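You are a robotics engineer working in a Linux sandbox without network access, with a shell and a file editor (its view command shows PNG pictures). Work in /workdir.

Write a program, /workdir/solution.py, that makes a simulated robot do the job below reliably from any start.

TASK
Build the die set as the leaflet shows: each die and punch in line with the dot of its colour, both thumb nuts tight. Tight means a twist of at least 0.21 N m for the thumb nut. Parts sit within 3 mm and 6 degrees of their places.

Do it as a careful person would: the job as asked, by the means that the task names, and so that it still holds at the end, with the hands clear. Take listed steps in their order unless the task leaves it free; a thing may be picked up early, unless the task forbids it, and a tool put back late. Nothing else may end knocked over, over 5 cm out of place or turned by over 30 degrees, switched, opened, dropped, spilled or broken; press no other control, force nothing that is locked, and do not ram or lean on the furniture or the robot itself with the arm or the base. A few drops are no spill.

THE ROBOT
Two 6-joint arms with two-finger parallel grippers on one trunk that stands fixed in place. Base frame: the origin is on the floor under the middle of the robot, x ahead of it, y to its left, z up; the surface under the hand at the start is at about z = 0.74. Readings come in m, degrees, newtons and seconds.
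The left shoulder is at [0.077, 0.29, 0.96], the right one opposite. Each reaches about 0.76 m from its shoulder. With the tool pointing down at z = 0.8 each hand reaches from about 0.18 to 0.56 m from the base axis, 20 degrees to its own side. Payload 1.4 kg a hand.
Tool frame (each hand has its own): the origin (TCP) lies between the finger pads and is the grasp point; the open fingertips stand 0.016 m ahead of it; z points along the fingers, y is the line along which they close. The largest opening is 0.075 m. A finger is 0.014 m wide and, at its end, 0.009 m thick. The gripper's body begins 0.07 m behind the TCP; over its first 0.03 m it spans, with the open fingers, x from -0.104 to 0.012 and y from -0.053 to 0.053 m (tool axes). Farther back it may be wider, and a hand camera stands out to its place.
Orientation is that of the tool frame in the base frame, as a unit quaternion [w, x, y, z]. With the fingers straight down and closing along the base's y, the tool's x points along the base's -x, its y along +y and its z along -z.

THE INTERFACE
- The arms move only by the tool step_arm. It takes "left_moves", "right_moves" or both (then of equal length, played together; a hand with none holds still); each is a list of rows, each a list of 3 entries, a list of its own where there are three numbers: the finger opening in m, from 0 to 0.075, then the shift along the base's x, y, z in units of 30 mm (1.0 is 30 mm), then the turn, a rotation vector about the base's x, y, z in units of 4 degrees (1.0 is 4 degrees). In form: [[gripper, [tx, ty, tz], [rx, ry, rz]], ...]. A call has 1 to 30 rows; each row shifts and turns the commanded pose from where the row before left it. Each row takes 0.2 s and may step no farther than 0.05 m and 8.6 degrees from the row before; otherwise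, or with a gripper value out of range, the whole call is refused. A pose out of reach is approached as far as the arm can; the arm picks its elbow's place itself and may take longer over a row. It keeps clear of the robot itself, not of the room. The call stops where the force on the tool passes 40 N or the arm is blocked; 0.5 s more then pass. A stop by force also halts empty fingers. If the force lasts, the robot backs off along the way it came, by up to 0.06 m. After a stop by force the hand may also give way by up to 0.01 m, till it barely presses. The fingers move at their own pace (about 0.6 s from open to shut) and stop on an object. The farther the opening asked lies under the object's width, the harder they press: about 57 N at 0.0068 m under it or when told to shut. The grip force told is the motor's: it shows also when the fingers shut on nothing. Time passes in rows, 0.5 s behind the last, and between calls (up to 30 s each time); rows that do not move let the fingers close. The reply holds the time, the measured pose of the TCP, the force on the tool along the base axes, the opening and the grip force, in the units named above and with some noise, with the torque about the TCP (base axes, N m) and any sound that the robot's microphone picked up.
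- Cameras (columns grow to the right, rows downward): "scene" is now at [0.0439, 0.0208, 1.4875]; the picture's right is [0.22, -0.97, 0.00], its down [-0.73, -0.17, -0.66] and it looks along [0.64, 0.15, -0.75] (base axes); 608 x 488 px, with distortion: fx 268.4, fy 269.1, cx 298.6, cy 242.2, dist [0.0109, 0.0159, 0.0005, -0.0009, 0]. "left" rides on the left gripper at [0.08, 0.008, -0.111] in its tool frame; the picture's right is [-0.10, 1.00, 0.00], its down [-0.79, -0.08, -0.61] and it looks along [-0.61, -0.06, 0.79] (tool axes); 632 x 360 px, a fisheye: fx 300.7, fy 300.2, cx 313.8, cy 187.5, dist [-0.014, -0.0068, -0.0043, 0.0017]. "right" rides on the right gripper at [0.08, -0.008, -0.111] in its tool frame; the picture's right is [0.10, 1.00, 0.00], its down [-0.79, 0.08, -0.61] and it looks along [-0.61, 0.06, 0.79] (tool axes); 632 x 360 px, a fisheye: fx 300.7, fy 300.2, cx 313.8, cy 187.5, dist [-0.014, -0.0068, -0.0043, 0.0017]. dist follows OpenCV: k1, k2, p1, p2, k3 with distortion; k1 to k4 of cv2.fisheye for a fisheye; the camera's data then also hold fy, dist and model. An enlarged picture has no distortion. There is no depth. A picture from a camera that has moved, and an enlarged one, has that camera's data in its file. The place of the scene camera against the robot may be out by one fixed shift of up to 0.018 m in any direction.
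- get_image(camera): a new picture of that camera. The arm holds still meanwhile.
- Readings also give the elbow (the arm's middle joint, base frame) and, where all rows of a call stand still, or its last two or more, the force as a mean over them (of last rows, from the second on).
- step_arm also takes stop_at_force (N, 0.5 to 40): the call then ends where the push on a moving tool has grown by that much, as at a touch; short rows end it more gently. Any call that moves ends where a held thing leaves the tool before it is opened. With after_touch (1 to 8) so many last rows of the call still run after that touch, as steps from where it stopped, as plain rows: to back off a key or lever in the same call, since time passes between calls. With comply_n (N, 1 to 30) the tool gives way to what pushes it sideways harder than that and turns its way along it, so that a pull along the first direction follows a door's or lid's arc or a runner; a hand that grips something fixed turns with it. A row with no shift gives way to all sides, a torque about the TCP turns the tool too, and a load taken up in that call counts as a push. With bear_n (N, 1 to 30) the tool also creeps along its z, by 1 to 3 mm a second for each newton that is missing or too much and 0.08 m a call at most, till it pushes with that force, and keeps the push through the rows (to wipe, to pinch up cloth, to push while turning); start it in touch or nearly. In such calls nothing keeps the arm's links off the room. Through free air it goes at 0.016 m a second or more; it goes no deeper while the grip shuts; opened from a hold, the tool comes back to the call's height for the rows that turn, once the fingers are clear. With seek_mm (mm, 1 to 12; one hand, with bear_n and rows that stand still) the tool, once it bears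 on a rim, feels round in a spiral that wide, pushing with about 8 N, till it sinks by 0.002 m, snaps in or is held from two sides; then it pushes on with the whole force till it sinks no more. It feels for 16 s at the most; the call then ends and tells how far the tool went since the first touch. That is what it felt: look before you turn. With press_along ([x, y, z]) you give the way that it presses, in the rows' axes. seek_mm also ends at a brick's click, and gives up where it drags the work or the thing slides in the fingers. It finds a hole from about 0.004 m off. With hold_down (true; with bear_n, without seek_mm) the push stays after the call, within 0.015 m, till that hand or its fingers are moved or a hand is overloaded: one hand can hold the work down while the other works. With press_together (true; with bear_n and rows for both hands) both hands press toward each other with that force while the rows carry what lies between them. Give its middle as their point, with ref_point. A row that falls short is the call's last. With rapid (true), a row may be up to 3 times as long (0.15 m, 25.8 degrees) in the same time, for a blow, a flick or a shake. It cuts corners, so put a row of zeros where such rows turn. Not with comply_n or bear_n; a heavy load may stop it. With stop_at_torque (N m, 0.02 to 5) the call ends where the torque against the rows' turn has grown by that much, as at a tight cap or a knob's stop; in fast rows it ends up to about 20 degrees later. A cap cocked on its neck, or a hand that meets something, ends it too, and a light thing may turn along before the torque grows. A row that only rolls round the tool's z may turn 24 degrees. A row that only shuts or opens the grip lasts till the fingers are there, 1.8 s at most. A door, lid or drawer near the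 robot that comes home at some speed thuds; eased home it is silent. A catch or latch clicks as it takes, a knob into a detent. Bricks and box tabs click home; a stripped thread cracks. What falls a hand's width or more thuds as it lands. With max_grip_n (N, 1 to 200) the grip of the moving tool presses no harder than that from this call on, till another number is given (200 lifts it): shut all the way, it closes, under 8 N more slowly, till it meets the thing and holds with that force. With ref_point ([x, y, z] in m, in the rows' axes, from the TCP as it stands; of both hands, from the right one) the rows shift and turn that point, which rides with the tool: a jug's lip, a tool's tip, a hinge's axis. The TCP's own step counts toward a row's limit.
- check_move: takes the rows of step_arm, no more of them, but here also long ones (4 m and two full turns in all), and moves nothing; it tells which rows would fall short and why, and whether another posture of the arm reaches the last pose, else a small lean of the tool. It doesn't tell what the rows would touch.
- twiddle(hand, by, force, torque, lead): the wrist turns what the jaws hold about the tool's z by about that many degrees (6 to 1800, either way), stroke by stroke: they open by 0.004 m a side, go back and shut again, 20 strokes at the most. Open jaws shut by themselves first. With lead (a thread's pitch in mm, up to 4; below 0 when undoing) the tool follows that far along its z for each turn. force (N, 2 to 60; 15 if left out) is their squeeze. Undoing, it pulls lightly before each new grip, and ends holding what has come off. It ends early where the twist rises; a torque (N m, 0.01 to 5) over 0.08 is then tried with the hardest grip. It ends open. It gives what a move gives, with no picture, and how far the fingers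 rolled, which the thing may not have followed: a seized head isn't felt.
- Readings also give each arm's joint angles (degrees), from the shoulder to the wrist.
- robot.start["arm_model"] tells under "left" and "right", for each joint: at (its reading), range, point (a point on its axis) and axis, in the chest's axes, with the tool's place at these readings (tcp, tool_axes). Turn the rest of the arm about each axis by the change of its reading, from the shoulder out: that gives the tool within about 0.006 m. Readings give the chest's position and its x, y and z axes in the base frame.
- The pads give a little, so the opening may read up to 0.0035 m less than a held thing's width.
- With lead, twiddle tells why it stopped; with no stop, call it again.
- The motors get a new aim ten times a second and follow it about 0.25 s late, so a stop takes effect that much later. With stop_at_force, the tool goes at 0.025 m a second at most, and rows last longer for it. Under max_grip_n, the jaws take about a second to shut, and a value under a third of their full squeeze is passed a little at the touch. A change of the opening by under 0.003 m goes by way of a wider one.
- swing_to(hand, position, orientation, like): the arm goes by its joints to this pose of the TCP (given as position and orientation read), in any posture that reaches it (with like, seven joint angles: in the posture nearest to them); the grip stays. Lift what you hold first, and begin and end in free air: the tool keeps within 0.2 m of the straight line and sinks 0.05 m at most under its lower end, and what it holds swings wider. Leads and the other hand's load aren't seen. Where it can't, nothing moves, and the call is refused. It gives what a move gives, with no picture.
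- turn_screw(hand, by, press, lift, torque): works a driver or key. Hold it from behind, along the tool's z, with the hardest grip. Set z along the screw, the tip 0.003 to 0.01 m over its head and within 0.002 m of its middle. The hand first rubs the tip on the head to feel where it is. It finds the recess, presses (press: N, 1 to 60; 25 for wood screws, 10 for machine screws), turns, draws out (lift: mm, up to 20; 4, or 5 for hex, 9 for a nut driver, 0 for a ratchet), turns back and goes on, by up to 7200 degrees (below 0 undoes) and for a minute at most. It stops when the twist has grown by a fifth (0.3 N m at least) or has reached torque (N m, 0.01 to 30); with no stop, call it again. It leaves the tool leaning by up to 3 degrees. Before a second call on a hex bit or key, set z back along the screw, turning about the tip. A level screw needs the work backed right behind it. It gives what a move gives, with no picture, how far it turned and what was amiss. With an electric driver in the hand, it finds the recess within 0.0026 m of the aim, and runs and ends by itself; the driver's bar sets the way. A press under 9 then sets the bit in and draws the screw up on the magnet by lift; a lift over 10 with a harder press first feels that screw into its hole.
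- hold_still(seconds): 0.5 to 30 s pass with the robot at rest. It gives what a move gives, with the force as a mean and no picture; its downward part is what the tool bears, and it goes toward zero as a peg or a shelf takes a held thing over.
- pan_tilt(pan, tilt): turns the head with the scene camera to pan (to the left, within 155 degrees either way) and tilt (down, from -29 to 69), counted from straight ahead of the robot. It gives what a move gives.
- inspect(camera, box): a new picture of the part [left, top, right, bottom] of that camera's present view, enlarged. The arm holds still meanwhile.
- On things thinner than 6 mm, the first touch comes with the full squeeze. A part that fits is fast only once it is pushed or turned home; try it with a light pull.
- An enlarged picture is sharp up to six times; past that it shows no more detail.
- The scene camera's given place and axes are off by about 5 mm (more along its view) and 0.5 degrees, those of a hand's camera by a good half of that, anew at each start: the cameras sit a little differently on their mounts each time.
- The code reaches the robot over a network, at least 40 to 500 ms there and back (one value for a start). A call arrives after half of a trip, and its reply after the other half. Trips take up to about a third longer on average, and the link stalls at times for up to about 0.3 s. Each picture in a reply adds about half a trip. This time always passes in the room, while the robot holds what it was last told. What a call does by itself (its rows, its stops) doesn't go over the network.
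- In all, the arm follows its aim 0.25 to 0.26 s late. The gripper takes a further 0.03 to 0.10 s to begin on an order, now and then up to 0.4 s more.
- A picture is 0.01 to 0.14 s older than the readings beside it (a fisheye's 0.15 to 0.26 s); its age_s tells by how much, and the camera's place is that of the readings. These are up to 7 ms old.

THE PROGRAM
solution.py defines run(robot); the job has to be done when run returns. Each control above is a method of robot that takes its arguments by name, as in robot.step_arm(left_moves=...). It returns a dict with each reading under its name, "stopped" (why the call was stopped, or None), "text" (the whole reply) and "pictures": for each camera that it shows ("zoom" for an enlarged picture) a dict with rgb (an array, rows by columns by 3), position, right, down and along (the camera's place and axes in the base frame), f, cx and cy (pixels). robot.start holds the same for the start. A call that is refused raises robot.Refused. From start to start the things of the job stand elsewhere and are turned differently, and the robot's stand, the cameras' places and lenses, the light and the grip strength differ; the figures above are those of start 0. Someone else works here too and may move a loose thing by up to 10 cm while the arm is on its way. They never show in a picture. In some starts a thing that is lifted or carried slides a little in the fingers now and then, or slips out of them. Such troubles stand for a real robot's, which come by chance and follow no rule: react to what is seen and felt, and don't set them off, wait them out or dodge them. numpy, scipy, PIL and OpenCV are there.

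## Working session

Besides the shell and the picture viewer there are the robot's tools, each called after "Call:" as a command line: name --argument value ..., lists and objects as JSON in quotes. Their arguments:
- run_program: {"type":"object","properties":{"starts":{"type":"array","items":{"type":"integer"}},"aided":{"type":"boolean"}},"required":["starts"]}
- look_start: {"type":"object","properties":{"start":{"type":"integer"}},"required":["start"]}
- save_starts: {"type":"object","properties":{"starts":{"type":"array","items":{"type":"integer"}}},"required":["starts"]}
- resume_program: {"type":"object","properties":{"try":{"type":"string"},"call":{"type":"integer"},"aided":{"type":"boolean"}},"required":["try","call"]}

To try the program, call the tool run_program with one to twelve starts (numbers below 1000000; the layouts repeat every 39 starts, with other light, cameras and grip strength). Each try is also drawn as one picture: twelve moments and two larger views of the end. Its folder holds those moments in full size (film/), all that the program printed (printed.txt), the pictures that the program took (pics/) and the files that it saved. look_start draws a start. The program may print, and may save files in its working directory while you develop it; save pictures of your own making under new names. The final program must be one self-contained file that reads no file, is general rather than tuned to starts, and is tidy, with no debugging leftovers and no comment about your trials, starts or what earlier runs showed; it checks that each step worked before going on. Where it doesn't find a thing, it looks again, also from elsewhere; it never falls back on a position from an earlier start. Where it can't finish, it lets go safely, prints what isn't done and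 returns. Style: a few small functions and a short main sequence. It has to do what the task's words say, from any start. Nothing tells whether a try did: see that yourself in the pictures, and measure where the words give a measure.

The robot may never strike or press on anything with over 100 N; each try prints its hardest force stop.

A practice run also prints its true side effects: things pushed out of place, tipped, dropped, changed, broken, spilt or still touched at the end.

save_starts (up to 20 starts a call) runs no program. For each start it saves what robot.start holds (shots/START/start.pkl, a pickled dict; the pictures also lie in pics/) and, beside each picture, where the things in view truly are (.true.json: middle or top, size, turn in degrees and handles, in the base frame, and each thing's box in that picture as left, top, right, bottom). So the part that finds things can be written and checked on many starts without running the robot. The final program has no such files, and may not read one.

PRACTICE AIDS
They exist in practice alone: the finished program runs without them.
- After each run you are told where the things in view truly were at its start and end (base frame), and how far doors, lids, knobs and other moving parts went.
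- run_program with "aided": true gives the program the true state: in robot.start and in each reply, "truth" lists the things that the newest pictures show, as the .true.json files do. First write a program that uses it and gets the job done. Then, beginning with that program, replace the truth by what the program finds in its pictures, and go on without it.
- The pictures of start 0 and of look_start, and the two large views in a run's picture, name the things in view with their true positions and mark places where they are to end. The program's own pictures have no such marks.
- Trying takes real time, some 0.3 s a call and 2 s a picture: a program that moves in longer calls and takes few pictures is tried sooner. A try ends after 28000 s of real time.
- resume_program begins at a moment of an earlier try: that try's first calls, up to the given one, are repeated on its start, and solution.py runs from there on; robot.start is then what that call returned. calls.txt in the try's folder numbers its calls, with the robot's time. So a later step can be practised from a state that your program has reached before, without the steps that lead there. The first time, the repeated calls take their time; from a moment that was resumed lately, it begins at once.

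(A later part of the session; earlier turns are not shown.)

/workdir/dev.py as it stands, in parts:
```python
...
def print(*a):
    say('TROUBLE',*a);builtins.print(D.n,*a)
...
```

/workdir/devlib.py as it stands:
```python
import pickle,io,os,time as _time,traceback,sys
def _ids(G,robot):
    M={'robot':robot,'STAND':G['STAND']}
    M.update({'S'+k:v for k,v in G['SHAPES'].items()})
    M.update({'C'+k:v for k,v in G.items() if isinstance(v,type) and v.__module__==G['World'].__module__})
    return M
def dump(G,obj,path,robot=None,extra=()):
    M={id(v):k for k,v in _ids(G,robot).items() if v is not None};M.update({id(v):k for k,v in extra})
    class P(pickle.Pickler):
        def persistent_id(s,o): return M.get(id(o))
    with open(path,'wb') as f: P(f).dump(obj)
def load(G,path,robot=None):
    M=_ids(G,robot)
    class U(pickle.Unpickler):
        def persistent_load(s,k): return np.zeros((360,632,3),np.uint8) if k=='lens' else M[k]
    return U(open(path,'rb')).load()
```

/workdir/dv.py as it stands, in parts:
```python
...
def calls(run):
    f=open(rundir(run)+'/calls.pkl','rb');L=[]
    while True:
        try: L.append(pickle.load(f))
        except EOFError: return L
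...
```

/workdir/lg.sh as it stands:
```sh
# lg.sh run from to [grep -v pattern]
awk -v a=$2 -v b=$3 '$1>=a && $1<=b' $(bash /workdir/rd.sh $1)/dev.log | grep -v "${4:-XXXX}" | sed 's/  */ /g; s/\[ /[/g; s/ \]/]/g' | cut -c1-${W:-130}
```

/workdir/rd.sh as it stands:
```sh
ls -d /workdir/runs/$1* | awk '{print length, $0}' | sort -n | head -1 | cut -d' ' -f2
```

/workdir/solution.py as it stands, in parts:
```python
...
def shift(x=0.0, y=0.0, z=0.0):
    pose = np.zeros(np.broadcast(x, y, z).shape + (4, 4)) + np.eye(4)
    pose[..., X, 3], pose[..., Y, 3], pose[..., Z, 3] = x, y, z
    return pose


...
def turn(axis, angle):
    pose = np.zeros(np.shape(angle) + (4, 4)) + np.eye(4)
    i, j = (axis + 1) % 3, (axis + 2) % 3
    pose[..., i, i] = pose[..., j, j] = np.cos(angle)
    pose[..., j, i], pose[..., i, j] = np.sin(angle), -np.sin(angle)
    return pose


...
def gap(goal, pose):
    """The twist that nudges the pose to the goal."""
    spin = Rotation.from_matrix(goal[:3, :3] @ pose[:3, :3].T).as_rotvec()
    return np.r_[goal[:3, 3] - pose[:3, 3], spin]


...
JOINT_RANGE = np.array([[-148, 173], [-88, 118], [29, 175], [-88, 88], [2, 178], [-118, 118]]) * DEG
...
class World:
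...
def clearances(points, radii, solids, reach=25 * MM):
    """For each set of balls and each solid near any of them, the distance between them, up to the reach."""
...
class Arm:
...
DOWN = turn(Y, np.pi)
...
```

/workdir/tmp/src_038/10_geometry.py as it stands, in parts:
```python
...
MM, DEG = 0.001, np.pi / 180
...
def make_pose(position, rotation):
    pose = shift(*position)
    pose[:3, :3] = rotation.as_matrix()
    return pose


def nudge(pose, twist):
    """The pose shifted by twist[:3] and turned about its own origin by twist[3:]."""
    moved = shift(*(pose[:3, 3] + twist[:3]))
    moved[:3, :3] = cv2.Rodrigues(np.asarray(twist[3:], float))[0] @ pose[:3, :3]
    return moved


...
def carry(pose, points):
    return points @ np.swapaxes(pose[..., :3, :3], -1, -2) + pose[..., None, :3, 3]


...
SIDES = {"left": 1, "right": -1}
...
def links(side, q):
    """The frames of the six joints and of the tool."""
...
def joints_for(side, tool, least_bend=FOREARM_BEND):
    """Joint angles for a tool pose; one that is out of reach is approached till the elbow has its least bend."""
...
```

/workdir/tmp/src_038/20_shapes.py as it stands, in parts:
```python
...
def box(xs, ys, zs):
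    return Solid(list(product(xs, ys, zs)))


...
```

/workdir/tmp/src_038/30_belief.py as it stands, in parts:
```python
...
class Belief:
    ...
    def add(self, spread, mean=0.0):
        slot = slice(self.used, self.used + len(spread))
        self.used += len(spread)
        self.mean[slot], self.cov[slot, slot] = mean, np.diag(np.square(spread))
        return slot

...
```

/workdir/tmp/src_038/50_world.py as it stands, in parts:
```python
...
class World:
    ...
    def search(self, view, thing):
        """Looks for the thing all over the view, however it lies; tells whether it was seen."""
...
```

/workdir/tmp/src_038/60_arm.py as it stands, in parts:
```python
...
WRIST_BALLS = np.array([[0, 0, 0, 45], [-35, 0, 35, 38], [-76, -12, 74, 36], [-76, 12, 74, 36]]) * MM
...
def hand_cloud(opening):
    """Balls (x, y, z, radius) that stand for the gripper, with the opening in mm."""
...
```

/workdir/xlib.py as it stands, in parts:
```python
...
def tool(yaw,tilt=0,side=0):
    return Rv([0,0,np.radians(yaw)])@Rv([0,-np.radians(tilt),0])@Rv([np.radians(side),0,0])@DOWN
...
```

```bash
cd /workdir && W=150 bash lg.sh 038_start45 510 545 'see '
```

```text
 510 867.7 grip 7.2 -> 8.1 0.0
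 511 872.2 travel left [-85. -10. 110. 80. 90. 0.] miss [0.7 -0.7 -1. 0.6 0.2 0.3]
 515 872.2 search black nut False [310.4 217.1 897.3] L0 None
 515 872.2 search black nut False [310.4 217.1 897.3] L0 None
 516 897.0 travel left [-5.1 -3.1 114.8 69.7 91.5 0.8] miss [-0.1 0.7 -0.2 -0.4 -0. 0.2]
 517 897.0 search black nut False [310.4 217.1 897.3] L0 None
 518 905.8 travel left [-85. -10. 110. 80. 90. 0.] miss [-0.2 0.3 -0.1 0. -0.2 0.2]
 519 910.7 travel right [31. 29.1 75. 75.9 89.7 -0.3] miss [0.1 0.2 -0.2 0.2 0.1 0.1]
 520 910.7 search black nut False [310.4 217.1 897.3] L0 None
 521 931.8 travel right [-85. -10. 110. 80. 90. 0.] miss [-0.6 0.4 0.1 -0.1 -0.2 -0.2]
 522 937.4 travel left [56.6 39.7 57.3 83.6 90.3 6.] miss [-0. -0.2 -0.3 -0. 0.2 -0.2]
 523 937.4 search black nut True [313.4 101.4 754.6] L89 None
 523 937.4 leeway -29.8 room 4.2 ends 4.2 18.1 bent [1.6 1.5 1.8 17.7 14.6 21.6]
 523 937.4 leeway -32.5 room 5.1 ends 5.1 15.8 bent [1.8 1.8 3. 16.4 23.8 5.6]
 523 937.4 plan cost 14.2 7.5s
 523 937.4 PICK black nut left tilt -47 roll -0 [-9.2 0. 18.] 
 524 958.1 travel left [54.3 -22.8 145.6 38.7 128.7 61.3] miss [-0.2 -0.2 0.1 -0.3 -0.3 -0.5]
 525 958.1 leeway -21.7 room 5.4 ends 19.5 6.8 bent [0.7 0.9 3. 8.5 10.1 12.8]
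 527 966.2 TROUBLE the left arm is held up
 528 967.5 grip 48.7 -> 49.0 0.2
 529 968.5 grip 75.0 -> 74.9 0.0
 531 975.3 TROUBLE the left arm is held up
 532 976.4 grip 56.0 -> 55.6 0.1
 533 977.4 grip 75.0 -> 74.9 0.0
 535 979.6 TROUBLE the left arm is held up
 536 985.6 travel left [50.6 37.8 62. 70.7 90.3 0.1] miss [0.3 2.6 -3.6 2. 0.2 -3.7]
 538 991.0 travel left [-13.3 -5.3 121.3 65.3 91.8 42.9] miss [1.3 1.7 -0. -0.7 -0.9 -1.7]
 540 996.0 travel left [-8.5 -18.5 130.7 56.6 75.5 -51.] miss [1.8 0.7 0.4 -1.2 1. -0.8]
 542 1001.5 travel left [-85. -10. 110. 80. 90. 0.] miss [1.2 -0.2 0.6 -0.1 -0.2 -0.9]
 543 1007.6 travel right [69.3 37.7 55.1 76.6 89.4 -0.2] miss [0.3 -0.2 0.2 0.6 0.2 -0.1]
 545 1011.5 travel right [30.5 19.3 90.5 60.3 89.7 -0.1] miss [-0.2 0.2 -0.3 0.3 -0.4 -0.1]
```

```bash
cd /workdir && timeout 100 python - <<'E'
from dv import *
C=calls('038_start45')
for n,name,k,r in C:
    if n in (526,527,534,535): print(n,[l for l in r['text'].split('\n') if not l.startswith(('right','chest','head'))],set(r)-set(C[0][3]))
import collections,re
cnt=collections.Counter()
for d in glob.glob('runs/03[468]_*'):
    for n,name,k,r in calls(d[5:]):
        for l in r['text'].split('\n'): cnt[re.sub(r'-?[\d.]+','#',l)[:90]]+=1
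for l,c in cnt.most_common(): print(c,l)
E
cat src/10_geometry.py | sed -n 60,175p
```

```text
526 ['t: 965.1', 'left_position: [0.3233, 0.0771, 0.8236]', 'left_orientation: [0.408, -0.18, 0.895, 0.003]', 'left_force: [0.5, -0.7, 2.1]', 'left_wrist_torque: [0.04, 0.0, 0.06]', 'left_width: 0.0417', 'left_gripper_force: 0.0', 'left_joint angles: [54.2, 13.9, 0.0, 136.2, 5.5, 132.8, 67.2]', 'left_elbow: [0.108, 0.2334, 1.216]', "left hand out of reach, approached as far as the arm can: row 17 (row 17: the arm would meet the robot's body; short by 0.008 m and 2.0 degrees)", "left joints allow a turn about the tool's z of: [0.0, -50.0]"] {'right_force', 'left_force', 'right_orientation', 'right_joint angles', 'left_gripper_force', 'left hand out of reach, approached as far as the arm can', 'chest position', 'right_width', 'right_position', 'right_wrist_torque', 'left_orientation', 'left_width', 't', 'right_gripper_force', 'head pan, tilt', 'left_wrist_torque', 'right_elbow', 'left_position', 'left_joint angles', 'left_elbow', "left joints allow a turn about the tool's z of", 'chest axes'}
527 ['t: 966.2', 'left_position: [0.3475, 0.0613, 0.8461]', 'left_orientation: [0.449, -0.242, 0.859, -0.036]', 'left_force: [-0.7, 0.0, -1.8]', 'left_wrist_torque: [0.05, 0.09, -0.06]', 'left_width: 0.0417', 'left_gripper_force: 0.1', 'left_joint angles: [54.1, 13.8, 0.0, 133.5, 3.1, 136.8, 72.5]', 'left_elbow: [0.1073, 0.2341, 1.2158]', "left joints allow a turn about the tool's z of: [200.0, -40.0]"] {'right_force', 'left_force', 'right_orientation', 'right_joint angles', 'left_gripper_force', 'chest position', 'right_width', 'right_position', 'right_wrist_torque', 'left_orientation', 'left_width', 't', 'right_gripper_force', 'head pan, tilt', 'left_wrist_torque', 'right_elbow', 'left_position',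 'left_joint angles', 'left_elbow', "left joints allow a turn about the tool's z of", 'chest axes'}
534 ['t: 978.8', 'left_position: [0.161, 0.427, 1.0683]', 'left_orientation: [-0.136, 0.808, -0.571, -0.044]', 'left_force: [-1.9, 1.2, -0.4]', 'left_wrist_torque: [0.0, -0.04, -0.1]', 'left_width: 0.0556', 'left_gripper_force: 0.2', 'left_joint angles: [-59.6, -27.8, 0.0, 104.3, 87.4, 93.7, 49.4]', 'left_elbow: [0.0092, 0.2094, 1.1914]', 'left hand out of reach, approached as far as the arm can: row 2 (row 2: joint 4 at its end (1 is at the shoulder); short by 0.013 m and 2.0 degrees)', "left joints allow a turn about the tool's z of: [90.0, -10.0]"] {'right_force', 'left_force', 'right_orientation', 'right_joint angles', 'left_gripper_force', 'left hand out of reach, approached as far as the arm can', 'chest position', 'right_width', 'right_position', 'right_wrist_torque', 'left_orientation', 'left_width', 't', 'right_gripper_force', 'head pan, tilt', 'left_wrist_torque', 'right_elbow', 'left_position', 'left_joint angles', 'left_elbow', "left joints allow a turn about the tool's z of", 'chest axes'}
535 ['t: 979.6', 'left_position: [0.1574, 0.4315, 1.0706]', 'left_orientation: [-0.14, 0.824, -0.547, -0.046]', 'left_force: [1.6, -0.8, -3.1]', 'left_wrist_torque: [0.01, 0.02, -0.02]', 'left_width: 0.0556', 'left_gripper_force: 0.0', 'left_joint angles: [-61.6, -27.9, 0.0, 104.0, 87.4, 93.7, 50.7]', 'left_elbow: [0.0117, 0.2073, 1.1956]', 'left hand out of reach, approached as far as the arm can: row 1 (row 1: joint 4 at its end (1 is at the shoulder); short by 0.008 m and 4.0 degrees)', "left joints allow a turn about the tool's z of: [100.0, -10.0]"] {'right_force', 'left_force', 'right_orientation', 'right_joint angles', 'left_gripper_force', 'left hand out of reach, approached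 as far as the arm can', 'chest position', 'right_width', 'right_position', 'right_wrist_torque', 'left_orientation', 'left_width', 't', 'right_gripper_force', 'head pan, tilt', 'left_wrist_torque', 'right_elbow', 'left_position', 'left_joint angles', 'left_elbow', "left joints allow a turn about the tool's z of", 'chest axes'}
12369 t: #
12369 left_position: [#, #, #]
12369 left_orientation: [#, #, #, #]
12369 left_force: [#, #, #]
12369 left_wrist_torque: [#, #, #]
12369 left_width: #
12369 left_gripper_force: #
12369 left_joint angles: [#, #, #, #, #, #, #]
12369 left_elbow: [#, #, #]
12369 right_position: [#, #, #]
12369 right_orientation: [#, #, #, #]
12369 right_force: [#, #, #]
12369 right_wrist_torque: [#, #, #]
12369 right_width: #
12369 right_gripper_force: #
12369 right_joint angles: [#, #, #, #, #, #, #]
12369 right_elbow: [#, #, #]
12369 chest position: [#, #, #]
12369 chest axes: [[#, #, #], [#, #, #], [#, #, #]]
12369 head pan, tilt: [#, #]
9262 left joints allow a turn about the tool's z of: [#, #]
5887 # times; it has an f, cx and cy of its own
3077 right joints allow a turn about the tool's z of: [#, #]
2384 left_mean force: [#, #, #]
2384 right_mean force: [#, #, #]
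90 stopped in row # (left hand): the torque grew by the amount asked; the commanded pose is n
12 the left forearm leant on something, up to # N
9 left hand out of reach, approached as far as the arm can: row # (row #: the arm would meet
7 left hand out of reach, approached as far as the arm can: row # (row #: joint # at its end
4 stopped in row # (left hand): the held thing left the tool; the commanded pose is now the 
1 left hand out of reach, approached as far as the arm can: row # (row #: the arm can't take
1 right hand out of reach, approached as far as the arm can: row # (row #: the arm would mee
1 stopped in row # (right hand): the held thing left the tool; the commanded pose is now the
    pose[:3, :3] = rotation.as_matrix()
    return pose


def nudge(pose, twist):
    """The pose shifted by twist[:3] and turned about its own origin by twist[3:]."""
    moved = shift(*(pose[:3, 3] + twist[:3]))
    moved[:3, :3] = cv2.Rodrigues(np.asarray(twist[3:], float))[0] @ pose[:3, :3]
    return moved


def gap(goal, pose):
    """The twist that nudges the pose to the goal."""
    spin = Rotation.from_matrix(goal[:3, :3] @ pose[:3, :3].T).as_rotvec()
    return np.r_[goal[:3, 3] - pose[:3, 3], spin]


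def carry(pose, points):
    return points @ np.swapaxes(pose[..., :3, :3], -1, -2) + pose[..., None, :3, 3]


def lever(arm):
    """Maps a body's twist about one point to its twist about the point that far from it."""
    matrix = np.eye(6)
    matrix[:3, 3:] = [[0, arm[2], -arm[1]], [-arm[2], 0, arm[0]], [arm[1], -arm[0], 0]]
    return matrix


def axes(pose):
    """Maps a twist in the pose's own axes to its parent's axes."""
    matrix = np.zeros((6, 6))
    matrix[:3, :3] = matrix[3:, 3:] = pose[:3, :3]
    return matrix


def heading(pose):
    return np.arctan2(pose[..., Y, X], pose[..., X, X])


def lean(pose):
    """The angle between the pose's z and its parent's."""
    return np.arccos(np.clip(pose[..., Z, Z], -1, 1))


def sigmas(shift_mm, turn_deg):
    return np.r_[np.broadcast_to(shift_mm, 3) * MM, np.broadcast_to(turn_deg, 3) * DEG]


# ---------------------------------------------------------------- kinematics

SIDES = {"left": 1, "right": -1}
# The elbow is kept bent: a straight arm follows badly and misjudges forces.
JOINT_RANGE = np.array([[-148, 173], [-88, 118], [29, 175], [-88, 88], [2, 178], [-118, 118]]) * DEG
SHOULDER, SHOULDER_OUT = np.array([0.06, 0.3, 0.96]), 0.02
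UPPER_ARM, FOREARM, FOREARM_BEND, WRIST = 0.264, 0.2522, 13.761 * DEG, 0.074
FLANGE_TO_TCP = shift(0.044, 0, 0.1663)


def links(side, q):
    """The frames of the six joints and of the tool."""
    q = np.moveaxis(q, -1, 0)
    frames = [shift(*SHOULDER * [1, side, 1]) @ turn(Z, -side * q[0])]
    for step in (shift(x=SHOULDER_OUT) @ turn(Y, q[1]),
                 shift(z=UPPER_ARM) @ turn(Y, q[2] - FOREARM_BEND),
                 shift(z=FOREARM) @ turn(Y, q[3] + FOREARM_BEND),
                 shift(z=WRIST) @ turn(X, side * (np.pi / 2 - q[4])),
                 turn(Z, -side * q[5]),
                 FLANGE_TO_TCP):
        frames.append(frames[-1] @ step)
    return frames


def joint_twists(side, frames):
    """The tool's twist for each joint's turning, as columns."""
    spins = np.array([frame[:3, axis] * sign for frame, axis, sign
                      in zip(frames, (Z, Y, Y, Y, X, Z), (-side, 1, 1, 1, -side, -side))])
    arms = frames[-1][:3, 3] - np.array([frame[:3, 3] for frame in frames[:6]])
    return np.c_[np.cross(spins, arms), spins].T


def joints_for(side, tool, least_bend=FOREARM_BEND):
    """Joint angles for a tool pose; one that is out of reach is approached till the elbow has its least bend."""
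    wrist = (tool @ inv(FLANGE_TO_TCP))[..., :3, 3] - SHOULDER * [1, side, 1]
    azimuth = np.arctan2(wrist[..., Y], wrist[..., X])
    hand = turn(Z, -azimuth) @ tool
    pitch = np.arctan2(hand[..., X, Z], hand[..., Z, Z]) % (2 * np.pi)
    out = np.hypot(wrist[..., X], wrist[..., Y]) - SHOULDER_OUT - WRIST * np.sin(pitch)
    up = wrist[..., Z] - WRIST * np.cos(pitch)
    stretch = (out ** 2 + up ** 2 - UPPER_ARM ** 2 - FOREARM ** 2) / (2 * UPPER_ARM * FOREARM)
    elbow = np.arccos(np.clip(stretch, -1, np.cos(least_bend - FOREARM_BEND)))
    lift = np.arctan2(out, up) - np.arctan2(FOREARM * np.sin(elbow), UPPER_ARM + FOREARM * np.cos(elbow))
    q = [-side * azimuth, lift, elbow + FOREARM_BEND, pitch - lift - elbow - FOREARM_BEND,
         np.pi / 2 + side * np.arcsin(np.clip(hand[..., Y, Z], -1, 1)),
         -side * np.arctan2(hand[..., Y, X], hand[..., Y, Y])]
    return np.stack(q, -1)


def gravity_torques(side, frames):
    """Roughly what the arm's own weight does at each joint, in N m."""
    places = [frame[:3, 3] for frame in frames]
    middles = [(places[1] + places[2]) / 2, (places[2] + places[3]) / 2, (places[3] + places[4]) / 2,
               places[4], places[5] + 0.076 * frames[5][:3, Z]]
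    weights = np.outer([1.4, 1.0, 0.45, 0.4, 0.9], [0, 0, -9.81])
    spins = joint_twists(side, frames)[3:].T
    return np.array([np.cross(np.array(middles) - places[j], weights)[max(j - 1, 0):].sum(0) @ spins[j]
                     for j in range(6)])


def load_torques(side, frames, weight, place):
    """What a weight at that place in the tool's frame does at each joint."""
    force = np.array([0, 0, -weight])
    return joint_twists(side, frames).T @ np.r_[force, np.cross(frames[-1][:3, :3] @ place, force)]
```

```bash
cd /workdir && timeout 300 python - <<'E'
from dv import *
for d in sorted(glob.glob('runs/03[2-8]_*')):
    if not os.path.exists(d+'/calls.pkl'): continue
    for n,name,k,r in calls(d[5:]):
        for l in r['text'].split('\n'):
            if 'leant' in l or 'out of reach' in l:
                h='left' if 'left' in l else 'right'
                print(d[5:],n,len(k.get(h+'_moves',[])),np.delete(r[h+'_joint angles'],2).round().astype(int),(np.array(r[h+'_position'])*1000).round().astype(int),l.replace('hand out of reach, approached as far as the arm can','').replace('(1 is at the shoulder)','')[:130])
E
```

```text
032_start19 312 1 [-88 -12 109  87  86  -2] [  74  454 1012] left : row 1 (row 1: joint 4 at its end ; short by 0.023 m and 5.0 degrees)
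036_start20 527 5 [ -6  46 103  80  46  30] [302 192 876] the left forearm leant on something, up to 5 N
036_start20 529 2 [ -6  46 102  80  46  30] [302 192 876] the left forearm leant on something, up to 6 N
036_start20 530 13 [ -6  46 102  80  46  30] [303 192 877] the left forearm leant on something, up to 8 N
036_start20 532 2 [ -6  46 102  80  46  30] [303 192 877] the left forearm leant on something, up to 7 N
036_start20 533 13 [ -6  46 103  79  46  30] [301 192 875] the left forearm leant on something, up to 7 N
036_start20 535 3 [ -5  46 103  80  46  30] [301 189 878] the left forearm leant on something, up to 6 N
036_start20 542 4 [ -5  46 103  79  46  31] [301 188 875] the left forearm leant on something, up to 4 N
036_start20 544 2 [ -5  46 103  79  46  30] [300 188 874] the left forearm leant on something, up to 5 N
036_start20 545 13 [ -5  46 103  79  46  30] [300 188 874] the left forearm leant on something, up to 7 N
036_start20 547 2 [ -5  46 103  79  46  30] [301 188 874] the left forearm leant on something, up to 6 N
036_start20 548 13 [ -5  46 103  78  46  31] [300 188 872] the left forearm leant on something, up to 7 N
036_start20 550 5 [ -5  40 102  85  46  31] [302 188 910] the left forearm leant on something, up to 6 N
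036_start24 69 13 [ 68  46  87  22 136  52] [ 338 -124  817] left : row 11 (row 11: the arm would meet the robot's body; short by 0.013 m and 3.0 degrees)
036_start24 84 17 [-75  -3  95  87  97   1] [  96  511 1036] left : row 1 (row 1: joint 4 at its end ; short by 0.015 m and 4.0 degrees)
036_start24 85 12 [-76  -1  93  87  98   2] [  94  518 1036] left : row 1 (row 1: joint 4 at its end ; short by 0.018 m and 6.0 degrees)
036_start24 123 21 [ 47  12 148 -20 131  49] [ 347 -113  817] right : row 20 (row 20: the arm would meet the robot's body; short by 0.007 m and 0.0 degrees)
036_start24 149 19 [ 69  46  87  20 134  54] [ 330 -143  822] left : row 17 (row 17: the arm would meet the robot's body; short by 0.012 m and 1.0 degrees)
038_start45 526 22 [ 54  14 136   6 133  67] [323  77 824] left : row 17 (row 17: the arm would meet the robot's body; short by 0.008 m and 2.0 degrees)
038_start45 534 17 [-60 -28 104  87  94  49] [ 161  427 1068] left : row 2 (row 2: joint 4 at its end ; short by 0.013 m and 2.0 degrees)
038_start45 535 13 [-62 -28 104  87  94  51] [ 157  432 1071] left : row 1 (row 1: joint 4 at its end ; short by 0.008 m and 4.0 degrees)
038_start45 558 23 [ 54  13 137   6 133  69] [322  78 827] left : row 18 (row 18: the arm would meet the robot's body; short by 0.009 m and 3.0 degrees)
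038_start45 566 8 [-68 -27 104  87  93  47] [ 143  439 1066] left : row 2 (row 2: joint 4 at its end ; short by 0.017 m and 5.0 degrees)
038_start45 567 5 [-66 -27 104  87  93  49] [ 146  438 1068] left : row 1 (row 1: joint 4 at its end ; short by 0.019 m and 5.0 degrees)
038_start45 577 22 [ 54  14 137   4 133  65] [324  77 824] left : row 17 (row 17: the arm would meet the robot's body; short by 0.004 m and 1.0 degrees)
038_start45 585 17 [42 52 17 83 84 19] [ 415  -70 1031] left : row 2 (row 2: the arm can't take that pose from this posture; short by 0.019 m and 4.0 degrees)
038_start45 586 11 [42 52 17 83 84 19] [ 415  -70 1031] left : row 1 (row 1: joint 4 at its end ; short by 0.039 m and 8.0 degrees)
038_start45 605 23 [ 55  14 136   3 133  61] [325  72 826] left : row 17 (row 17: the arm would meet the robot's body; short by 0.004 m and 1.0 degrees)
038_start59 273 15 [ 70  55  62  60  90 -41] [ 248 -123  813] left : row 14 (row 14: the arm would meet the robot's body; short by 0.009 m and 2.0 degrees)
038_start59 283 3 [ 71  57  64  55  90 -41] [ 242 -129  786] left : row 2 (row 2: the arm would meet the robot's body; short by 0.005 m and 0.0 degrees)
038_start59 285 2 [ 71  57  64  55  90 -41] [ 242 -129  786] left : row 1 (row 1: the arm would meet the robot's body; short by 0.003 m and 0.0 degrees)
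```

```bash
cd /workdir && cat src/70_plan.py
```

```text
# ---------------------------------------------------------------- choosing grasps

DOWN = turn(Y, np.pi)
SPINS, FLIPS = turn(Z, np.arange(0, 360, 10) * DEG), turn(Z, np.array([0, np.pi]))
TILTS = np.array([-45, -30, -20, -10, 0, 10, 20, 28, 35, 42, 48, 54]) * DEG
TIP_HEIGHT = {"die": 14.5, "punch": 53, "spacer": 5, "spring": 18, "nut": 7}
HOVER, LOW_HOVER, RELEASE_GAP, MARGIN = 30 * MM, 14 * MM, 7 * MM, 1.2 * MM
PINCH = np.array([0, 0, 12]) * MM
SWINGS = shift(*PINCH) @ turn(Y, np.array([-2.5, 2.5]) * DEG) @ shift(*-PINCH)  # how far a hold may differ from the plan

# A place for a part, in a frame: it meets its hole or pin `entry` above the pose, and may be let go `drop` above it.
Goal = namedtuple("Goal", "frame pose entry drop")
# How much wider than a thing the fingers open to pick it, and from how high they come down to it.
Leeway = namedtuple("Leeway", "gap hover")
AMPLE, SCANT = Leeway(12 * MM, HOVER), Leeway(6 * MM, LOW_HOVER)
Move = namedtuple("Move", "cost arm grasp leeway goal")
NO_MOVE = Move(np.inf, None, None, None, None)


def is_round(thing):
    return not is_flat(thing)


def is_endwise(holds):
    return np.abs(holds[..., Z, Y]).max(initial=0) > 0.7


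def grip_width(thing, holds=np.eye(4)):
    """The opening that fits the thing, for tool poses in its frame; a plate needs more if they lie askew."""
    if is_endwise(holds):
        return thing.shape.height
    width, skew = np.ptp(thing.shape.solids[0].corners[:, Y]), np.abs(holds[..., X, Y]).max(initial=0)
    return width / np.cos(15 * DEG) if is_round(thing) else (width + 14 * MM * skew) / np.sqrt(1 - skew ** 2)


def symmetries(thing, step):
    return turn(Z, np.arange(0, 360, step if is_round(thing) else 180) * DEG)


def placed(goal):
    return (goal.frame.pose if goal.frame else np.eye(4)) @ goal.pose


def tilted(tilts):
    """The tool tilted about its closing line, with the lowest corners of its pads level with the origin."""
    corner = 6.5 * MM * np.clip(tilts / (45 * DEG), -1, 1)
    raised = shift(z=(6.5 * MM - np.abs(corner)) * np.abs(np.sin(tilts)))
    return raised @ turn(Y, -tilts) @ DOWN @ shift(0.5 * MM - corner, 0, -16.5 * MM)


def grid(*ranges):
    return np.array(list(product(*ranges)), float).T


def plate_grasps(thing, pose, effort):
    tilts, rolls, offsets, skews = grid(*[
        ((-30, -20, -10, 0, 10, 20, 35), (0, -7, 7), (0, -15, 15, -28, 28), [0]),
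        (range(-48, 55, 6), range(-20, 21, 4), range(-72, 73, 9), [0]),
        (range(-48, 55, 6), range(-12, 13, 4), range(-27, 28, 9), (-33, -26, 26, 33))][effort])
    middle, on_bench = thing.shape.height / 2, pose[Z, 3] < BENCH_Z + 6 * MM
    poses = (shift(offsets * MM, 0, middle) @ turn(Z, skews * DEG) @ turn(X, rolls * DEG)
             @ shift(z=min(2 * MM - middle, 0 if on_bench else -3.5 * MM)) @ tilted(tilts * DEG))
    return FLIPS @ poses[:, None], (tilts / 30) ** 2 + (rolls / 5) ** 2 + (offsets / 22) ** 2 + np.abs(skews) / 3


def squared(holds):
    """Tool poses in a plate's frame, once the closing pads have turned the plate square to them."""
    pinch = shift(*carry(holds, PINCH[None])[..., 0, :].T)
    return pinch @ turn(Z, np.arctan(holds[..., X, Y] / holds[..., Y, Y])) @ inv(pinch) @ holds


def upright_grasps(thing, effort):
    tilts, rolls, offsets = grid(*[
        (TILTS / DEG, [0], (0, -3.5, 3.5) if thing.kind == "die" else [0]),
        (range(-57, 64, 3), range(-24, 25, 6), [0]),
        (range(-58, 64, 3), range(-21, 22, 3), (-2.5, 2.5))][effort])
    head, slant = thing.shape.drums[0], np.abs(np.sin(rolls * DEG))
    usual = TIP_HEIGHT[thing.kind] if effort < 2 else head.top - 7
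    tips = np.minimum(usual + 25 * slant, head.top - 3.5 - head.radius * slant)
    poses = (turn(Z, (tilts + rolls) % 10 * DEG) @ shift(offsets * MM, 0, tips * MM) @ turn(X, rolls * DEG)
             @ tilted(tilts * DEG))
    odd = np.abs(offsets) * (0.4 + (tilts / 14) ** 2 * (effort == 0))
    return SPINS @ poses[:, None], (tilts / 28) ** 2 + (rolls / 7) ** 2 + odd


def fallen_grasps(thing, pose, effort):
    """Grasps across the head of a thing that lies or stands on its head; with most effort, on a lying one's ends."""
    lying, head = lean(pose) < 150 * DEG, carry(pose, thing.shape.solids[0].corners)
    endwise = lying and effort > 1 and thing.kind != "punch"
    tilts, rolls, offsets, spins = grid(TILTS / DEG, *[(0, -8, 8), (0, -3.5, 3.5)] if effort else [[0], [0]],
                                        np.array([0, 180] if lying else [0]) + 90 * endwise)
    middle = carry(pose, thing.shape.corners).mean(0) if endwise else head.mean(0)
    tips = max(head[:, Z].min() + 2.5 * MM, head.mean(0)[Z] - 7 * MM) + 0.4 * MM * np.abs(rolls)
    tools = (turn(Z, np.arctan2(pose[Y, Z], pose[X, Z]) + spins * DEG) @ shift(offsets * MM) @ turn(X, rolls * DEG)
             @ tilted(tilts * DEG))
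    variants = inv(pose) @ shift(*middle[:2], tips)[:, None] @ SPINS[:1 if lying else None] @ tools[:, None]
    return variants, (tilts / 28) ** 2 + (rolls / 5) ** 2 + np.abs(offsets) / 2


def grasps(thing, pose, effort):
    """Tool poses in the thing's frame, each with its variants by symmetry, and their costs; odder ones with effort."""
    if is_flat(thing):
        return plate_grasps(thing, pose, effort)
    return upright_grasps(thing, effort) if lean(pose) < 30 * DEG else fallen_grasps(thing, pose, effort)


def strain(arm, tools, lift):
    """How near the arm comes to its limits, at these tool poses and the lift above them."""
    worst = 0
    for poses in (tools, up(lift, tools)):
        q = arm.tool.rough_joints(poses)
        spare = np.minimum(q - JOINT_RANGE[:, 0], JOINT_RANGE[:, 1] - q)
        cost = (np.array([4, 4, 12, 4, 4, 4]) * DEG / np.maximum(spare, 1e-6)).sum(-1)
        worst = np.maximum(worst, np.where((spare > 2 * DEG).all(-1), cost, np.inf))
    return worst


def pose_costs(arm, tools, lift, opening, solids, margin=MARGIN):
    """The strain, and how near the solids come to the gripper and to its camera's line of sight."""
    costs = strain(arm, tools, lift)
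    if solids is None:
        return np.where(carry(tools, PALM.corners)[..., Z].min(-1) > BENCH_Z + margin, costs, np.inf)
    balls, sight = hand_cloud(round(opening / MM)), np.linspace(arm.camera.local[:3, 3], [14 * MM, 0, -6 * MM], 20)
    some = np.vstack([balls[::12], balls[-12:]])
    for height, cloud, weight in ((0, some, 0), (lift, some, 0), (0, balls, 1)):
        rest = np.isfinite(costs)
        gaps = arm.gaps(up(height, tools[rest]), cloud, solids)
        crowding = (4 * MM / np.maximum(gaps, 1e-6) - 0.16).sum(1) + 8 * np.maximum(2 - gaps.min(1) / MM, 0)
        costs[rest] += np.where(gaps.min(1) > margin, weight * crowding, np.inf)
    rest = np.isfinite(costs)
    sight_gaps = clearances(carry(tools[rest], sight), np.zeros(len(sight)), solids, 6 * MM).min(1)
    costs[rest] += np.where(sight_gaps > -2 * MM, (6 - sight_gaps / MM) ** 2 / 8, np.inf)
    return costs


def lift_for(world, thing, pose, hover):
    """How far a thing is raised when it is picked: out of its hole, or off its pillar."""
    if thing.kind in ("die", "punch") and pose[Z, 3] > BENCH_Z + 3 * MM:
        return max(hover, (thing.shape.drums[0].foot + 15) * MM)
    return max(hover, (BENCH_Z + (STUD_TOP + 12) * MM - pose[Z, 3]) * is_over(world.base, pose[:3, 3]))


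def release_costs(arm, thing, holds, goal, solids, variants, margin=MARGIN):
    """For tool poses in the thing's frame: the cost of each variant at the goal, and the height to let go at."""
    tools = placed(goal) @ variants @ holds[:, None]
    costs, heights = np.full(tools.shape[:2], np.inf), np.zeros(tools.shape[:2])
    for height in np.linspace(0, goal.drop, 4 if goal.drop and solids else 1):
        rest = costs > 6
        new = pose_costs(arm, up(height, tools[rest]), goal.entry + 15 * MM - height,
                         grip_width(thing, holds) + RELEASE_GAP, solids, margin) + 4 * height / max(goal.drop, MM)
        heights[rest] = np.where(new < costs[rest], height, heights[rest])
        costs[rest] = np.minimum(costs[rest], new)
    return costs, heights


class Picks:
    """The ways to pick a thing from a pose with one arm."""

    def __init__(self, arm, thing, pose, solids, effort=0, leeway=AMPLE):
        self.arm, self.thing, self.solids, self.leeway, self.untried = arm, thing, solids, leeway, {}
        if arm.held is thing and pose is None:
            self.holds, self.costs = arm.tool.seen_from(thing)[0][None], np.zeros(1)
            return
        pose = up(max(BENCH_Z - carry(pose, thing.shape.corners)[:, Z].min(), 0), pose)
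        variants, own = grasps(thing, pose, effort)
        lift, opening = lift_for(arm.world, thing, pose, leeway.hover), grip_width(thing, variants) + leeway.gap
        variety = np.random.default_rng(thing.mishaps).exponential(min(thing.mishaps, 3), len(own))
        costs = pose_costs(arm, pose @ variants, lift, opening, solids) + (own + variety)[:, None]
        order = [i for i in np.argsort(costs.min(1))[:24] if np.isfinite(costs[i].min())]
        self.holds, self.costs = variants[order, costs[order].argmin(1)], costs[order].min(1)
        if solids:
            self.untried = dict(enumerate(up(lift, pose @ self.holds)))

    def way_cost(self, number):
        """What the narrowness of the way to a grasp adds to its cost."""
        probe = copy(self.arm)
        probe.held, probe.opening = None, grip_width(self.thing, self.holds[number]) + self.leeway.gap
        rungs = probe.way_out(probe.tool.rough_joints(self.untried.pop(number)), self.solids)
        room = probe.eased(rungs, self.solids)[1].min()
        return (6 * MM / room) ** 2 if room > 1.5 * MM else np.inf

    def best(self, extras=0, goal=None):
        """The cheapest move, with these extra costs for the grasps."""
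        while np.isfinite(costs := self.costs + extras).any():
            number = costs.argmin()
            if number not in self.untried:
                return Move(costs[number], self.arm, self.holds[number], self.leeway, goal)
            self.costs[number] += self.way_cost(number)
        return NO_MOVE

    def to(self, goal, solids):
        if not np.isfinite(self.costs).any():
            return NO_MOVE
        holds = squared(self.holds) if is_flat(self.thing) else self.holds
        variants = symmetries(self.thing, 5 if goal.frame and solids else 10)
        costs = release_costs(self.arm, self.thing, holds, goal, solids, variants)[0].min(1)
        if goal.entry:
            highest = up(goal.entry + 15 * MM, placed(goal)) @ variants @ holds[:, None]
            brittle = np.any([np.isinf(strain(self.arm, highest @ swing, 0)).all(1) for swing in SWINGS], axis=0)
            rolls = np.abs(holds[:, Z, Y]) / DEG
            costs += (lean(DOWN @ holds) / (22 * DEG)) ** 2 + 8 * brittle + rolls * (self.thing.kind == "punch")
            costs[rolls > 10] = np.inf
        return self.best(costs, goal)


def cheapest(moves):
    return min(moves, key=lambda move: move.cost)


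def rest_attitudes(thing):
    """How a thing may be set down. Near the bench the hand cannot turn it by a full quarter; it falls the last bit."""
    if is_flat(thing):
        return turn(Z, np.arange(0, 180, 45) * DEG)
    upright, lying, overturned = ([78], [90], [102]) if thing.kind == "punch" else ([0], [0, 12, 90], [102])
    leans = (upright, lying, overturned)[round(lean(thing.pose) / (90 * DEG))]
    return [turn(Z, yaw * DEG) @ turn(Y, angle * DEG) for angle in leans for yaw in range(0, 360 if angle else 1, 60)]


def rest_stops(world, thing):
    """Free places on the bench, or a plate's on the rack, where the thing can be set down to be picked anew."""
    spots = carry(world.bench.pose, grid(*(np.arange(-half, half, 30 * MM) for half in world.bench_half), [0]).T)
    spots = spots[world.on_bench(spots, 45 * MM)]
    places = [(shift(*spots.T) @ on_floor(thing.shape, attitude, 0), []) for attitude in rest_attitudes(thing)]
    if is_flat(thing) and world.rack.found:
        places.append((world.rack.pose @ shift(0, np.arange(-72, 73, 12) * MM, RAIL_TOP * MM), world.rack.shape.solids))
    for poses, props in places:
        others = [(solid, pose) for solid, pose in world.solids(thing) if solid not in [STAND, *FURNITURE, *props]]
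        points, room = carry(poses, thing.shape.skin[::3]), (20 if is_flat(thing) else 30) * MM
        free = clearances(points, np.zeros(points.shape[1]), others, room).min(1) >= room
        free &= world.on_bench(points, 20 * MM).all(1) & (norm(poses[:, :3, 3] - thing.pose[:3, 3], axis=1) > 30 * MM)
        yield from (Goal(None, pose, 0.0, (7.5 if is_flat(thing) else 3 * (lean(pose) > 0)) * MM) for pose in poses[free])


def free_seats(world, thing):
    """The holder's empty holes, for a die or a punch."""
    taken = [other.pose[:2, 3] for other in world.things() if other is not thing and is_round(other)]
    for x, y in HOLDER_SEATS if thing.kind in world.seat_rows and world.holder.found else ():
        depth = thing.shape.drums[0].foot * MM
        seat = Goal(world.holder, shift(x * MM, y * MM, HOLDER_TOP * MM - depth), depth, 4 * MM)
        if y * world.seat_rows[thing.kind] > 0 and all(norm(placed(seat)[:2, 3] - at) > 20 * MM for at in taken):
            yield seat


def best_stop(picks, goal, best=NO_MOVE):
    """The move to the stop from which it is easiest to get to the goal, unless the given move is better."""
    def by_way_of(stop, solids):
        first = cheapest(pick.to(stop, solids) for pick in picks)
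        if first.cost == np.inf or not goal:
            return first
        second = cheapest(Picks(arm, thing, placed(stop), solids).to(goal, solids) for arm in world.arms)
        return first._replace(cost=first.cost + min(second.cost, 40 + 10 * lean(stop.pose)) + 1)

    thing, world = picks[0].thing, picks[0].arm.world
    rng, middle = np.random.default_rng(thing.mishaps), (thing.pose[:3, 3] + world.base.pose[:3, 3]) / 2
    spots = sorted(rest_stops(world, thing), key=lambda stop: rng.random() * norm(stop.pose[:3, 3] - middle) ** 2)
    stops = [*free_seats(world, thing), *spots[:70]]
    hopes = sorted((by_way_of(stop, None) for stop in stops), key=lambda move: move.cost)
    for count, hope in enumerate(hopes):
        if hope.cost < best.cost and count < 2 + best.cost / 4:
            best = cheapest([best, by_way_of(hope.goal, picks[0].solids)])
    return best


def next_move(world, thing, goal):
    """The move that takes the thing to its goal, or to a stop on the way there."""
    solids, picks = world.solids(thing), []
    for effort, leeway, enough in ((0, AMPLE, 6), (1, AMPLE, 20), (2, AMPLE, 30), (1, SCANT, 0), (2, SCANT, np.inf)):
        picks += [Picks(arm, thing, thing.pose, solids, effort, leeway) for arm in world.arms]
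        if any(pick.best().cost < enough for pick in picks):
            direct = cheapest(pick.to(goal, solids) for pick in picks)
            best = direct if direct.cost < 11 else best_stop(picks, goal, direct)
            if best.cost < np.inf:
                return best
    raise Trouble(f"the {thing} cannot be reached")
```

```bash
cd /workdir && cat > t_stand.py <<'E'
from dv import *
import re
TRUE=box((-200,157),(-430,430),(860,892))
def P(r,h): w,x,y,z=r[h+'_orientation'];return make_pose(r[h+'_position'],Rotation.from_quat([x,y,z,w]))
def gaps(side,poses,opening):
    q=joints_for(side,poses);F=links(side,q);balls=hand_cloud(round(opening/MM));out=[]
    def d(pts,r):
        lo,hi=TRUE.corners.min(0),TRUE.corners.max(0)
        return (norm(np.maximum(np.maximum(lo-pts,pts-hi),0),axis=-1)-r)
    D=d(carry(poses,balls[:,:3]),balls[:,3]);W=d(carry(F[3],WRIST_BALLS[:,:3]),WRIST_BALLS[:,3])
    fore=np.array([F[2][:,:3,3]*t+F[3][:,:3,3]*(1-t) for t in np.linspace(0,1,8)]).transpose(1,0,2)
    z=balls[:,2];cam=np.arange(len(balls))>=len(balls)-12
    return np.c_[D[:,~cam&(z>-.07)].min(1),D[:,~cam&(z<=-.07)].min(1),D[:,-12:-3].min(1),D[:,-3:].min(1),W.min(1),d(fore,0).min(1)]/MM,q
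ok=[];bad=[]
for d in sorted(glob.glob('runs/03[2468]_*')):
    if not os.path.exists(d+'/calls.pkl') or not os.path.exists(d+'/snap/0001.pkl'): continue
    w=load(vars(sys.modules['core']),d+'/snap/0001.pkl')[0];cmd={a.name:a.aim for a in w.arms};sync={h:True for h in cmd}
    for n,name,k,r in calls(d[5:]):
        for h in cmd:
            if name=='step_arm' and h+'_moves' in k:
                ps=[]
                for g,t,ro in k[h+'_moves']: cmd[h]=nudge(cmd[h],np.r_[np.array(t)*.03,np.array(ro)*4*DEG]);ps.append(cmd[h])
                m=re.search(h+r' hand out of reach.*?row (\d+) \((.*)\)',r['text'])
                if sync[h] and not r['stopped']:
                    G,q=gaps(SIDES[h],np.array(ps),g);upto=int(m[1])-1 if m else len(ps)
                    ok+=[(G[i],d[5:],n,q[i]/DEG,ps[i][:3,3]/MM) for i in range(upto)]
                    if m: print(d[5:],n,h,m[2][8:],'\n   ',G[upto].round(),'before',G[upto-1].round(),(q[upto]/DEG).round(),(ps[upto][:3,3]/MM).round())
                if m: sync[h]=False
                if r['stopped']: cmd[h]=P(r,h);sync[h]=True
A=np.array([o[0] for o in ok]);print('finger palm cam motor wrist fore')
for c in range(6):
    seen=set()
    for i in np.argsort(A[:,c]):
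        if ok[i][1] not in seen: seen.add(ok[i][1]);print(c,A[i].round(),ok[i][1:3],ok[i][3].round(),ok[i][4].round())
        if len(seen)>3: break
E
timeout 500 python t_stand.py
```

```text
032_start19 312 left oint 4 at its end (1 is at the shoulder); short by 0.023 m and 5.0 degrees 
    [115. 197. 245. 210. 280. 326.] before [115. 197. 245. 210. 280. 326.] [-91. -13. 107.  94.  83.  -6.] [  73.  434. 1026.]
036_start24 69 left the arm would meet the robot's body; short by 0.013 m and 3.0 degrees 
    [111.  83.  38.  40.  75. 121.] before [112.  85.  34.  48.  83. 132.] [ 69.  49.  88.  18. 132.  54.] [ 321. -137.  785.]
036_start24 123 right the arm would meet the robot's body; short by 0.007 m and 0.0 degrees 
    [108.  79.  38.  39.  66. 111.] before [109.  81.  36.  44.  72. 117.] [ 47.  15. 151. -17. 128.  49.] [ 320. -131.  787.]
038_start45 526 left the arm would meet the robot's body; short by 0.008 m and 2.0 degrees 
    [ 96.  77.  13.  61. 105. 150.] before [102.  83.  17.  67. 110. 155.] [ 54.  14. 137.   6. 132.  65.] [320.  82. 819.]
038_start59 273 left the arm would meet the robot's body; short by 0.009 m and 2.0 degrees 
    [  5.   6.  77.  30.  77. 166.] before [ 13.  13.  85.  39.  86. 173.] [ 71.  57.  60.  60.  90. -42.] [ 240. -129.  804.]
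finger palm cam motor wrist fore
0 [  8.   8.  34.  18.  67. 133.] ('038_start45', 283) [ 72.  58.  65.  38.  84. -17.] [ 215. -194.  773.]
0 [ 13.  13.  85.  39.  86. 173.] ('038_start59', 273) [ 70.  56.  61.  60.  90. -41.] [ 246. -124.  809.]
0 [ 16.  22. 105.  47.  97. 178.] ('038_start23', 192) [ 67.  43.  84.  49.  93. -64.] [273. -76. 816.]
0 [ 16.  54. 124.  70. 146. 229.] ('036_start20', 788) [  37.  -17.  143.   52.   90. -103.] [240. 216. 878.]
1 [  8.   8.  34.  18.  67. 133.] ('038_start45', 281) [ 72.  58.  65.  38.  84. -17.] [ 215. -194.  773.]
1 [ 13.  13.  85.  39.  86. 173.] ('038_start59', 273) [ 70.  56.  61.  60.  90. -41.] [ 246. -124.  809.]
1 [ 18.  18.  77.  38.  83. 167.] ('036_start20', 330) [ 70.  58.  59.  60.  90. -32.] [ 241. -126.  801.]
1 [ 37.  21. 102.  40.  67. 134.] ('034_start10', 150) [ 69.  59.  66.  52.  90. -71.] [ 273. -131.  761.]
2 [102.  83.  17.  67. 110. 155.] ('038_start45', 526) [ 54.  14. 136.   5. 133.  67.] [328.  79. 828.]
2 [ 47.  55.  17.  82. 119. 159.] ('032_start6', 298) [ 62.  63.  62.  52.  71. 103.] [ 216. -195.  772.]
2 [125. 113.  18. 119. 137. 182.] ('036_start23', 179) [-31.  13. 138.   4.  98. -15.] [306. 492. 798.]
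2 [ 67.  63.  20.  81. 127. 172.] ('038_start23', 105) [ 45.  23. 127.  26.  92.  98.] [260.  50. 781.]
3 [  8.   8.  34.  18.  67. 133.] ('038_start45', 281) [ 72.  58.  65.  38.  84. -17.] [ 215. -194.  773.]
3 [127.  97.  77.  25.  49. 101.] ('038_start56', 151) [ 69.  55.  83.  37. 152.  89.] [347. -84. 779.]
3 [136. 104.  69.  31.  26.  71.] ('038_start59', 384) [ 47.  26. 153. -43. 126.  47.] [ 340. -103.  766.]
3 [ 25.  23.  62.  33.  70. 115.] ('036_start27', 310) [ 72.  66.  55.  24.  82. -15.] [ 236. -279.  771.]
4 [136. 104.  69.  31.  26.  71.] ('038_start59', 384) [ 47.  26. 153. -43. 126.  47.] [ 340. -103.  766.]
4 [156. 124.  91.  39.  34.  79.] ('038_start53', 431) [ 61.  42. 120. -19. 139.  45.] [358.  23. 758.]
4 [69. 50. 66. 41. 41. 86.] ('036_start20', 577) [ 62.  38. 123. -30.  89.   2.] [ 279. -123.  772.]
4 [199. 167. 133.  75.  47.  92.] ('038_start41', 657) [ 56.  46. 120. -33. 137.  32.] [402.  17. 752.]
5 [136. 104.  69.  31.  26.  71.] ('038_start59', 384) [ 47.  26. 153. -43. 126.  47.] [ 340. -103.  766.]
5 [156. 124.  91.  39.  34.  79.] ('038_start53', 431) [ 61.  42. 120. -19. 139.  45.] [358.  23. 758.]
5 [69. 50. 66. 41. 41. 86.] ('036_start20', 579) [ 62.  38. 123. -30.  89.   2.] [ 279. -123.  772.]
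5 [199. 167. 133.  75.  47.  92.] ('038_start41', 657) [ 56.  46. 120. -33. 137.  32.] [402.  17. 752.]
```

```bash
cd /workdir && cat build.py && cat > x9.py <<'E'
import pickle
def run(robot):
    w=World();w.arms=[Arm(robot,w,h) for h in SIDES];rng=np.random.default_rng(0);out=[]
    TRUE=box((-200,157),(-430,430),(860,892));arm=w.arms[0];q0=arm.tool.q.copy();aim0=arm.aim.copy()
    while len(out)<700:
        tilt=rng.uniform(-57,60)*DEG;pose=shift(0.5,rng.uniform(-.25,.5),rng.uniform(.742,.86) if rng.random()<.8 else rng.uniform(.86,.92))@turn(Z,rng.uniform(-np.pi,np.pi))@turn(X,rng.normal()*7*DEG)@turn(Y,-tilt)@DOWN
        poses=shift(-np.arange(130)*3*MM)@pose;q=joints_for(1,poses);arm.opening=rng.choice([30,42,56])*MM
        room=clearances(np.concatenate([carry(poses,hand_cloud(round(arm.opening/MM))[:,:3]),carry(links(1,q)[3],WRIST_BALLS[:,:3])],1),np.r_[hand_cloud(round(arm.opening/MM))[:,3],WRIST_BALLS[:,3]],[(TRUE,np.eye(4))],.1).min(1)
        last=np.argmax(room<-3*MM)
        if last<23: continue
        sel=slice(last-23,last+1);q=q[sel];poses=poses[sel]
        if not ((q>JOINT_RANGE[:,0]+2*DEG)&(q<JOINT_RANGE[:,1]-2*DEG)).all(): continue
        high=q[0].copy();high[1]-=25*DEG
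        way=[*links(1,np.linspace(q0,high,5)[1:])[-1],*links(1,np.linspace(high,q[0],3)[1:2])[-1],*poses];rows=[];aim=aim0
        for p in way:
            s=gap(p,aim);rows.append([float(arm.opening),(s[:3]/.03).tolist(),(s[3:]/(4*DEG)).tolist()]);aim=p
        try: t=robot.check_move(left_moves=rows)['text']
        except robot.Refused as e: t='REFUSED '+str(e)
        out.append((poses,arm.opening,t))
        if len(out)<6: print(t)
    pickle.dump(out,open('probe.pkl','wb'))
E
python build.py x9.py && tail -3 solution.py
```

```text
import glob,sys
src=''.join(open(f).read() for f in sorted(glob.glob('/workdir/src/*.py'))).rstrip()+'\n'
open('/workdir/core.py','w').write(src)
if len(sys.argv)>1:
    if sys.argv[1]!='final':
        src='import os\nos.environ["OMP_NUM_THREADS"]=os.environ["OPENBLAS_NUM_THREADS"]="1"\n'+src
        for f in sys.argv[1:]: src+='\n\n'+open('/workdir/'+f).read()
    open('/workdir/solution.py','w').write(src)
        out.append((poses,arm.opening,t))
        if len(out)<6: print(t)
    pickle.dump(out,open('probe.pkl','wb'))
```

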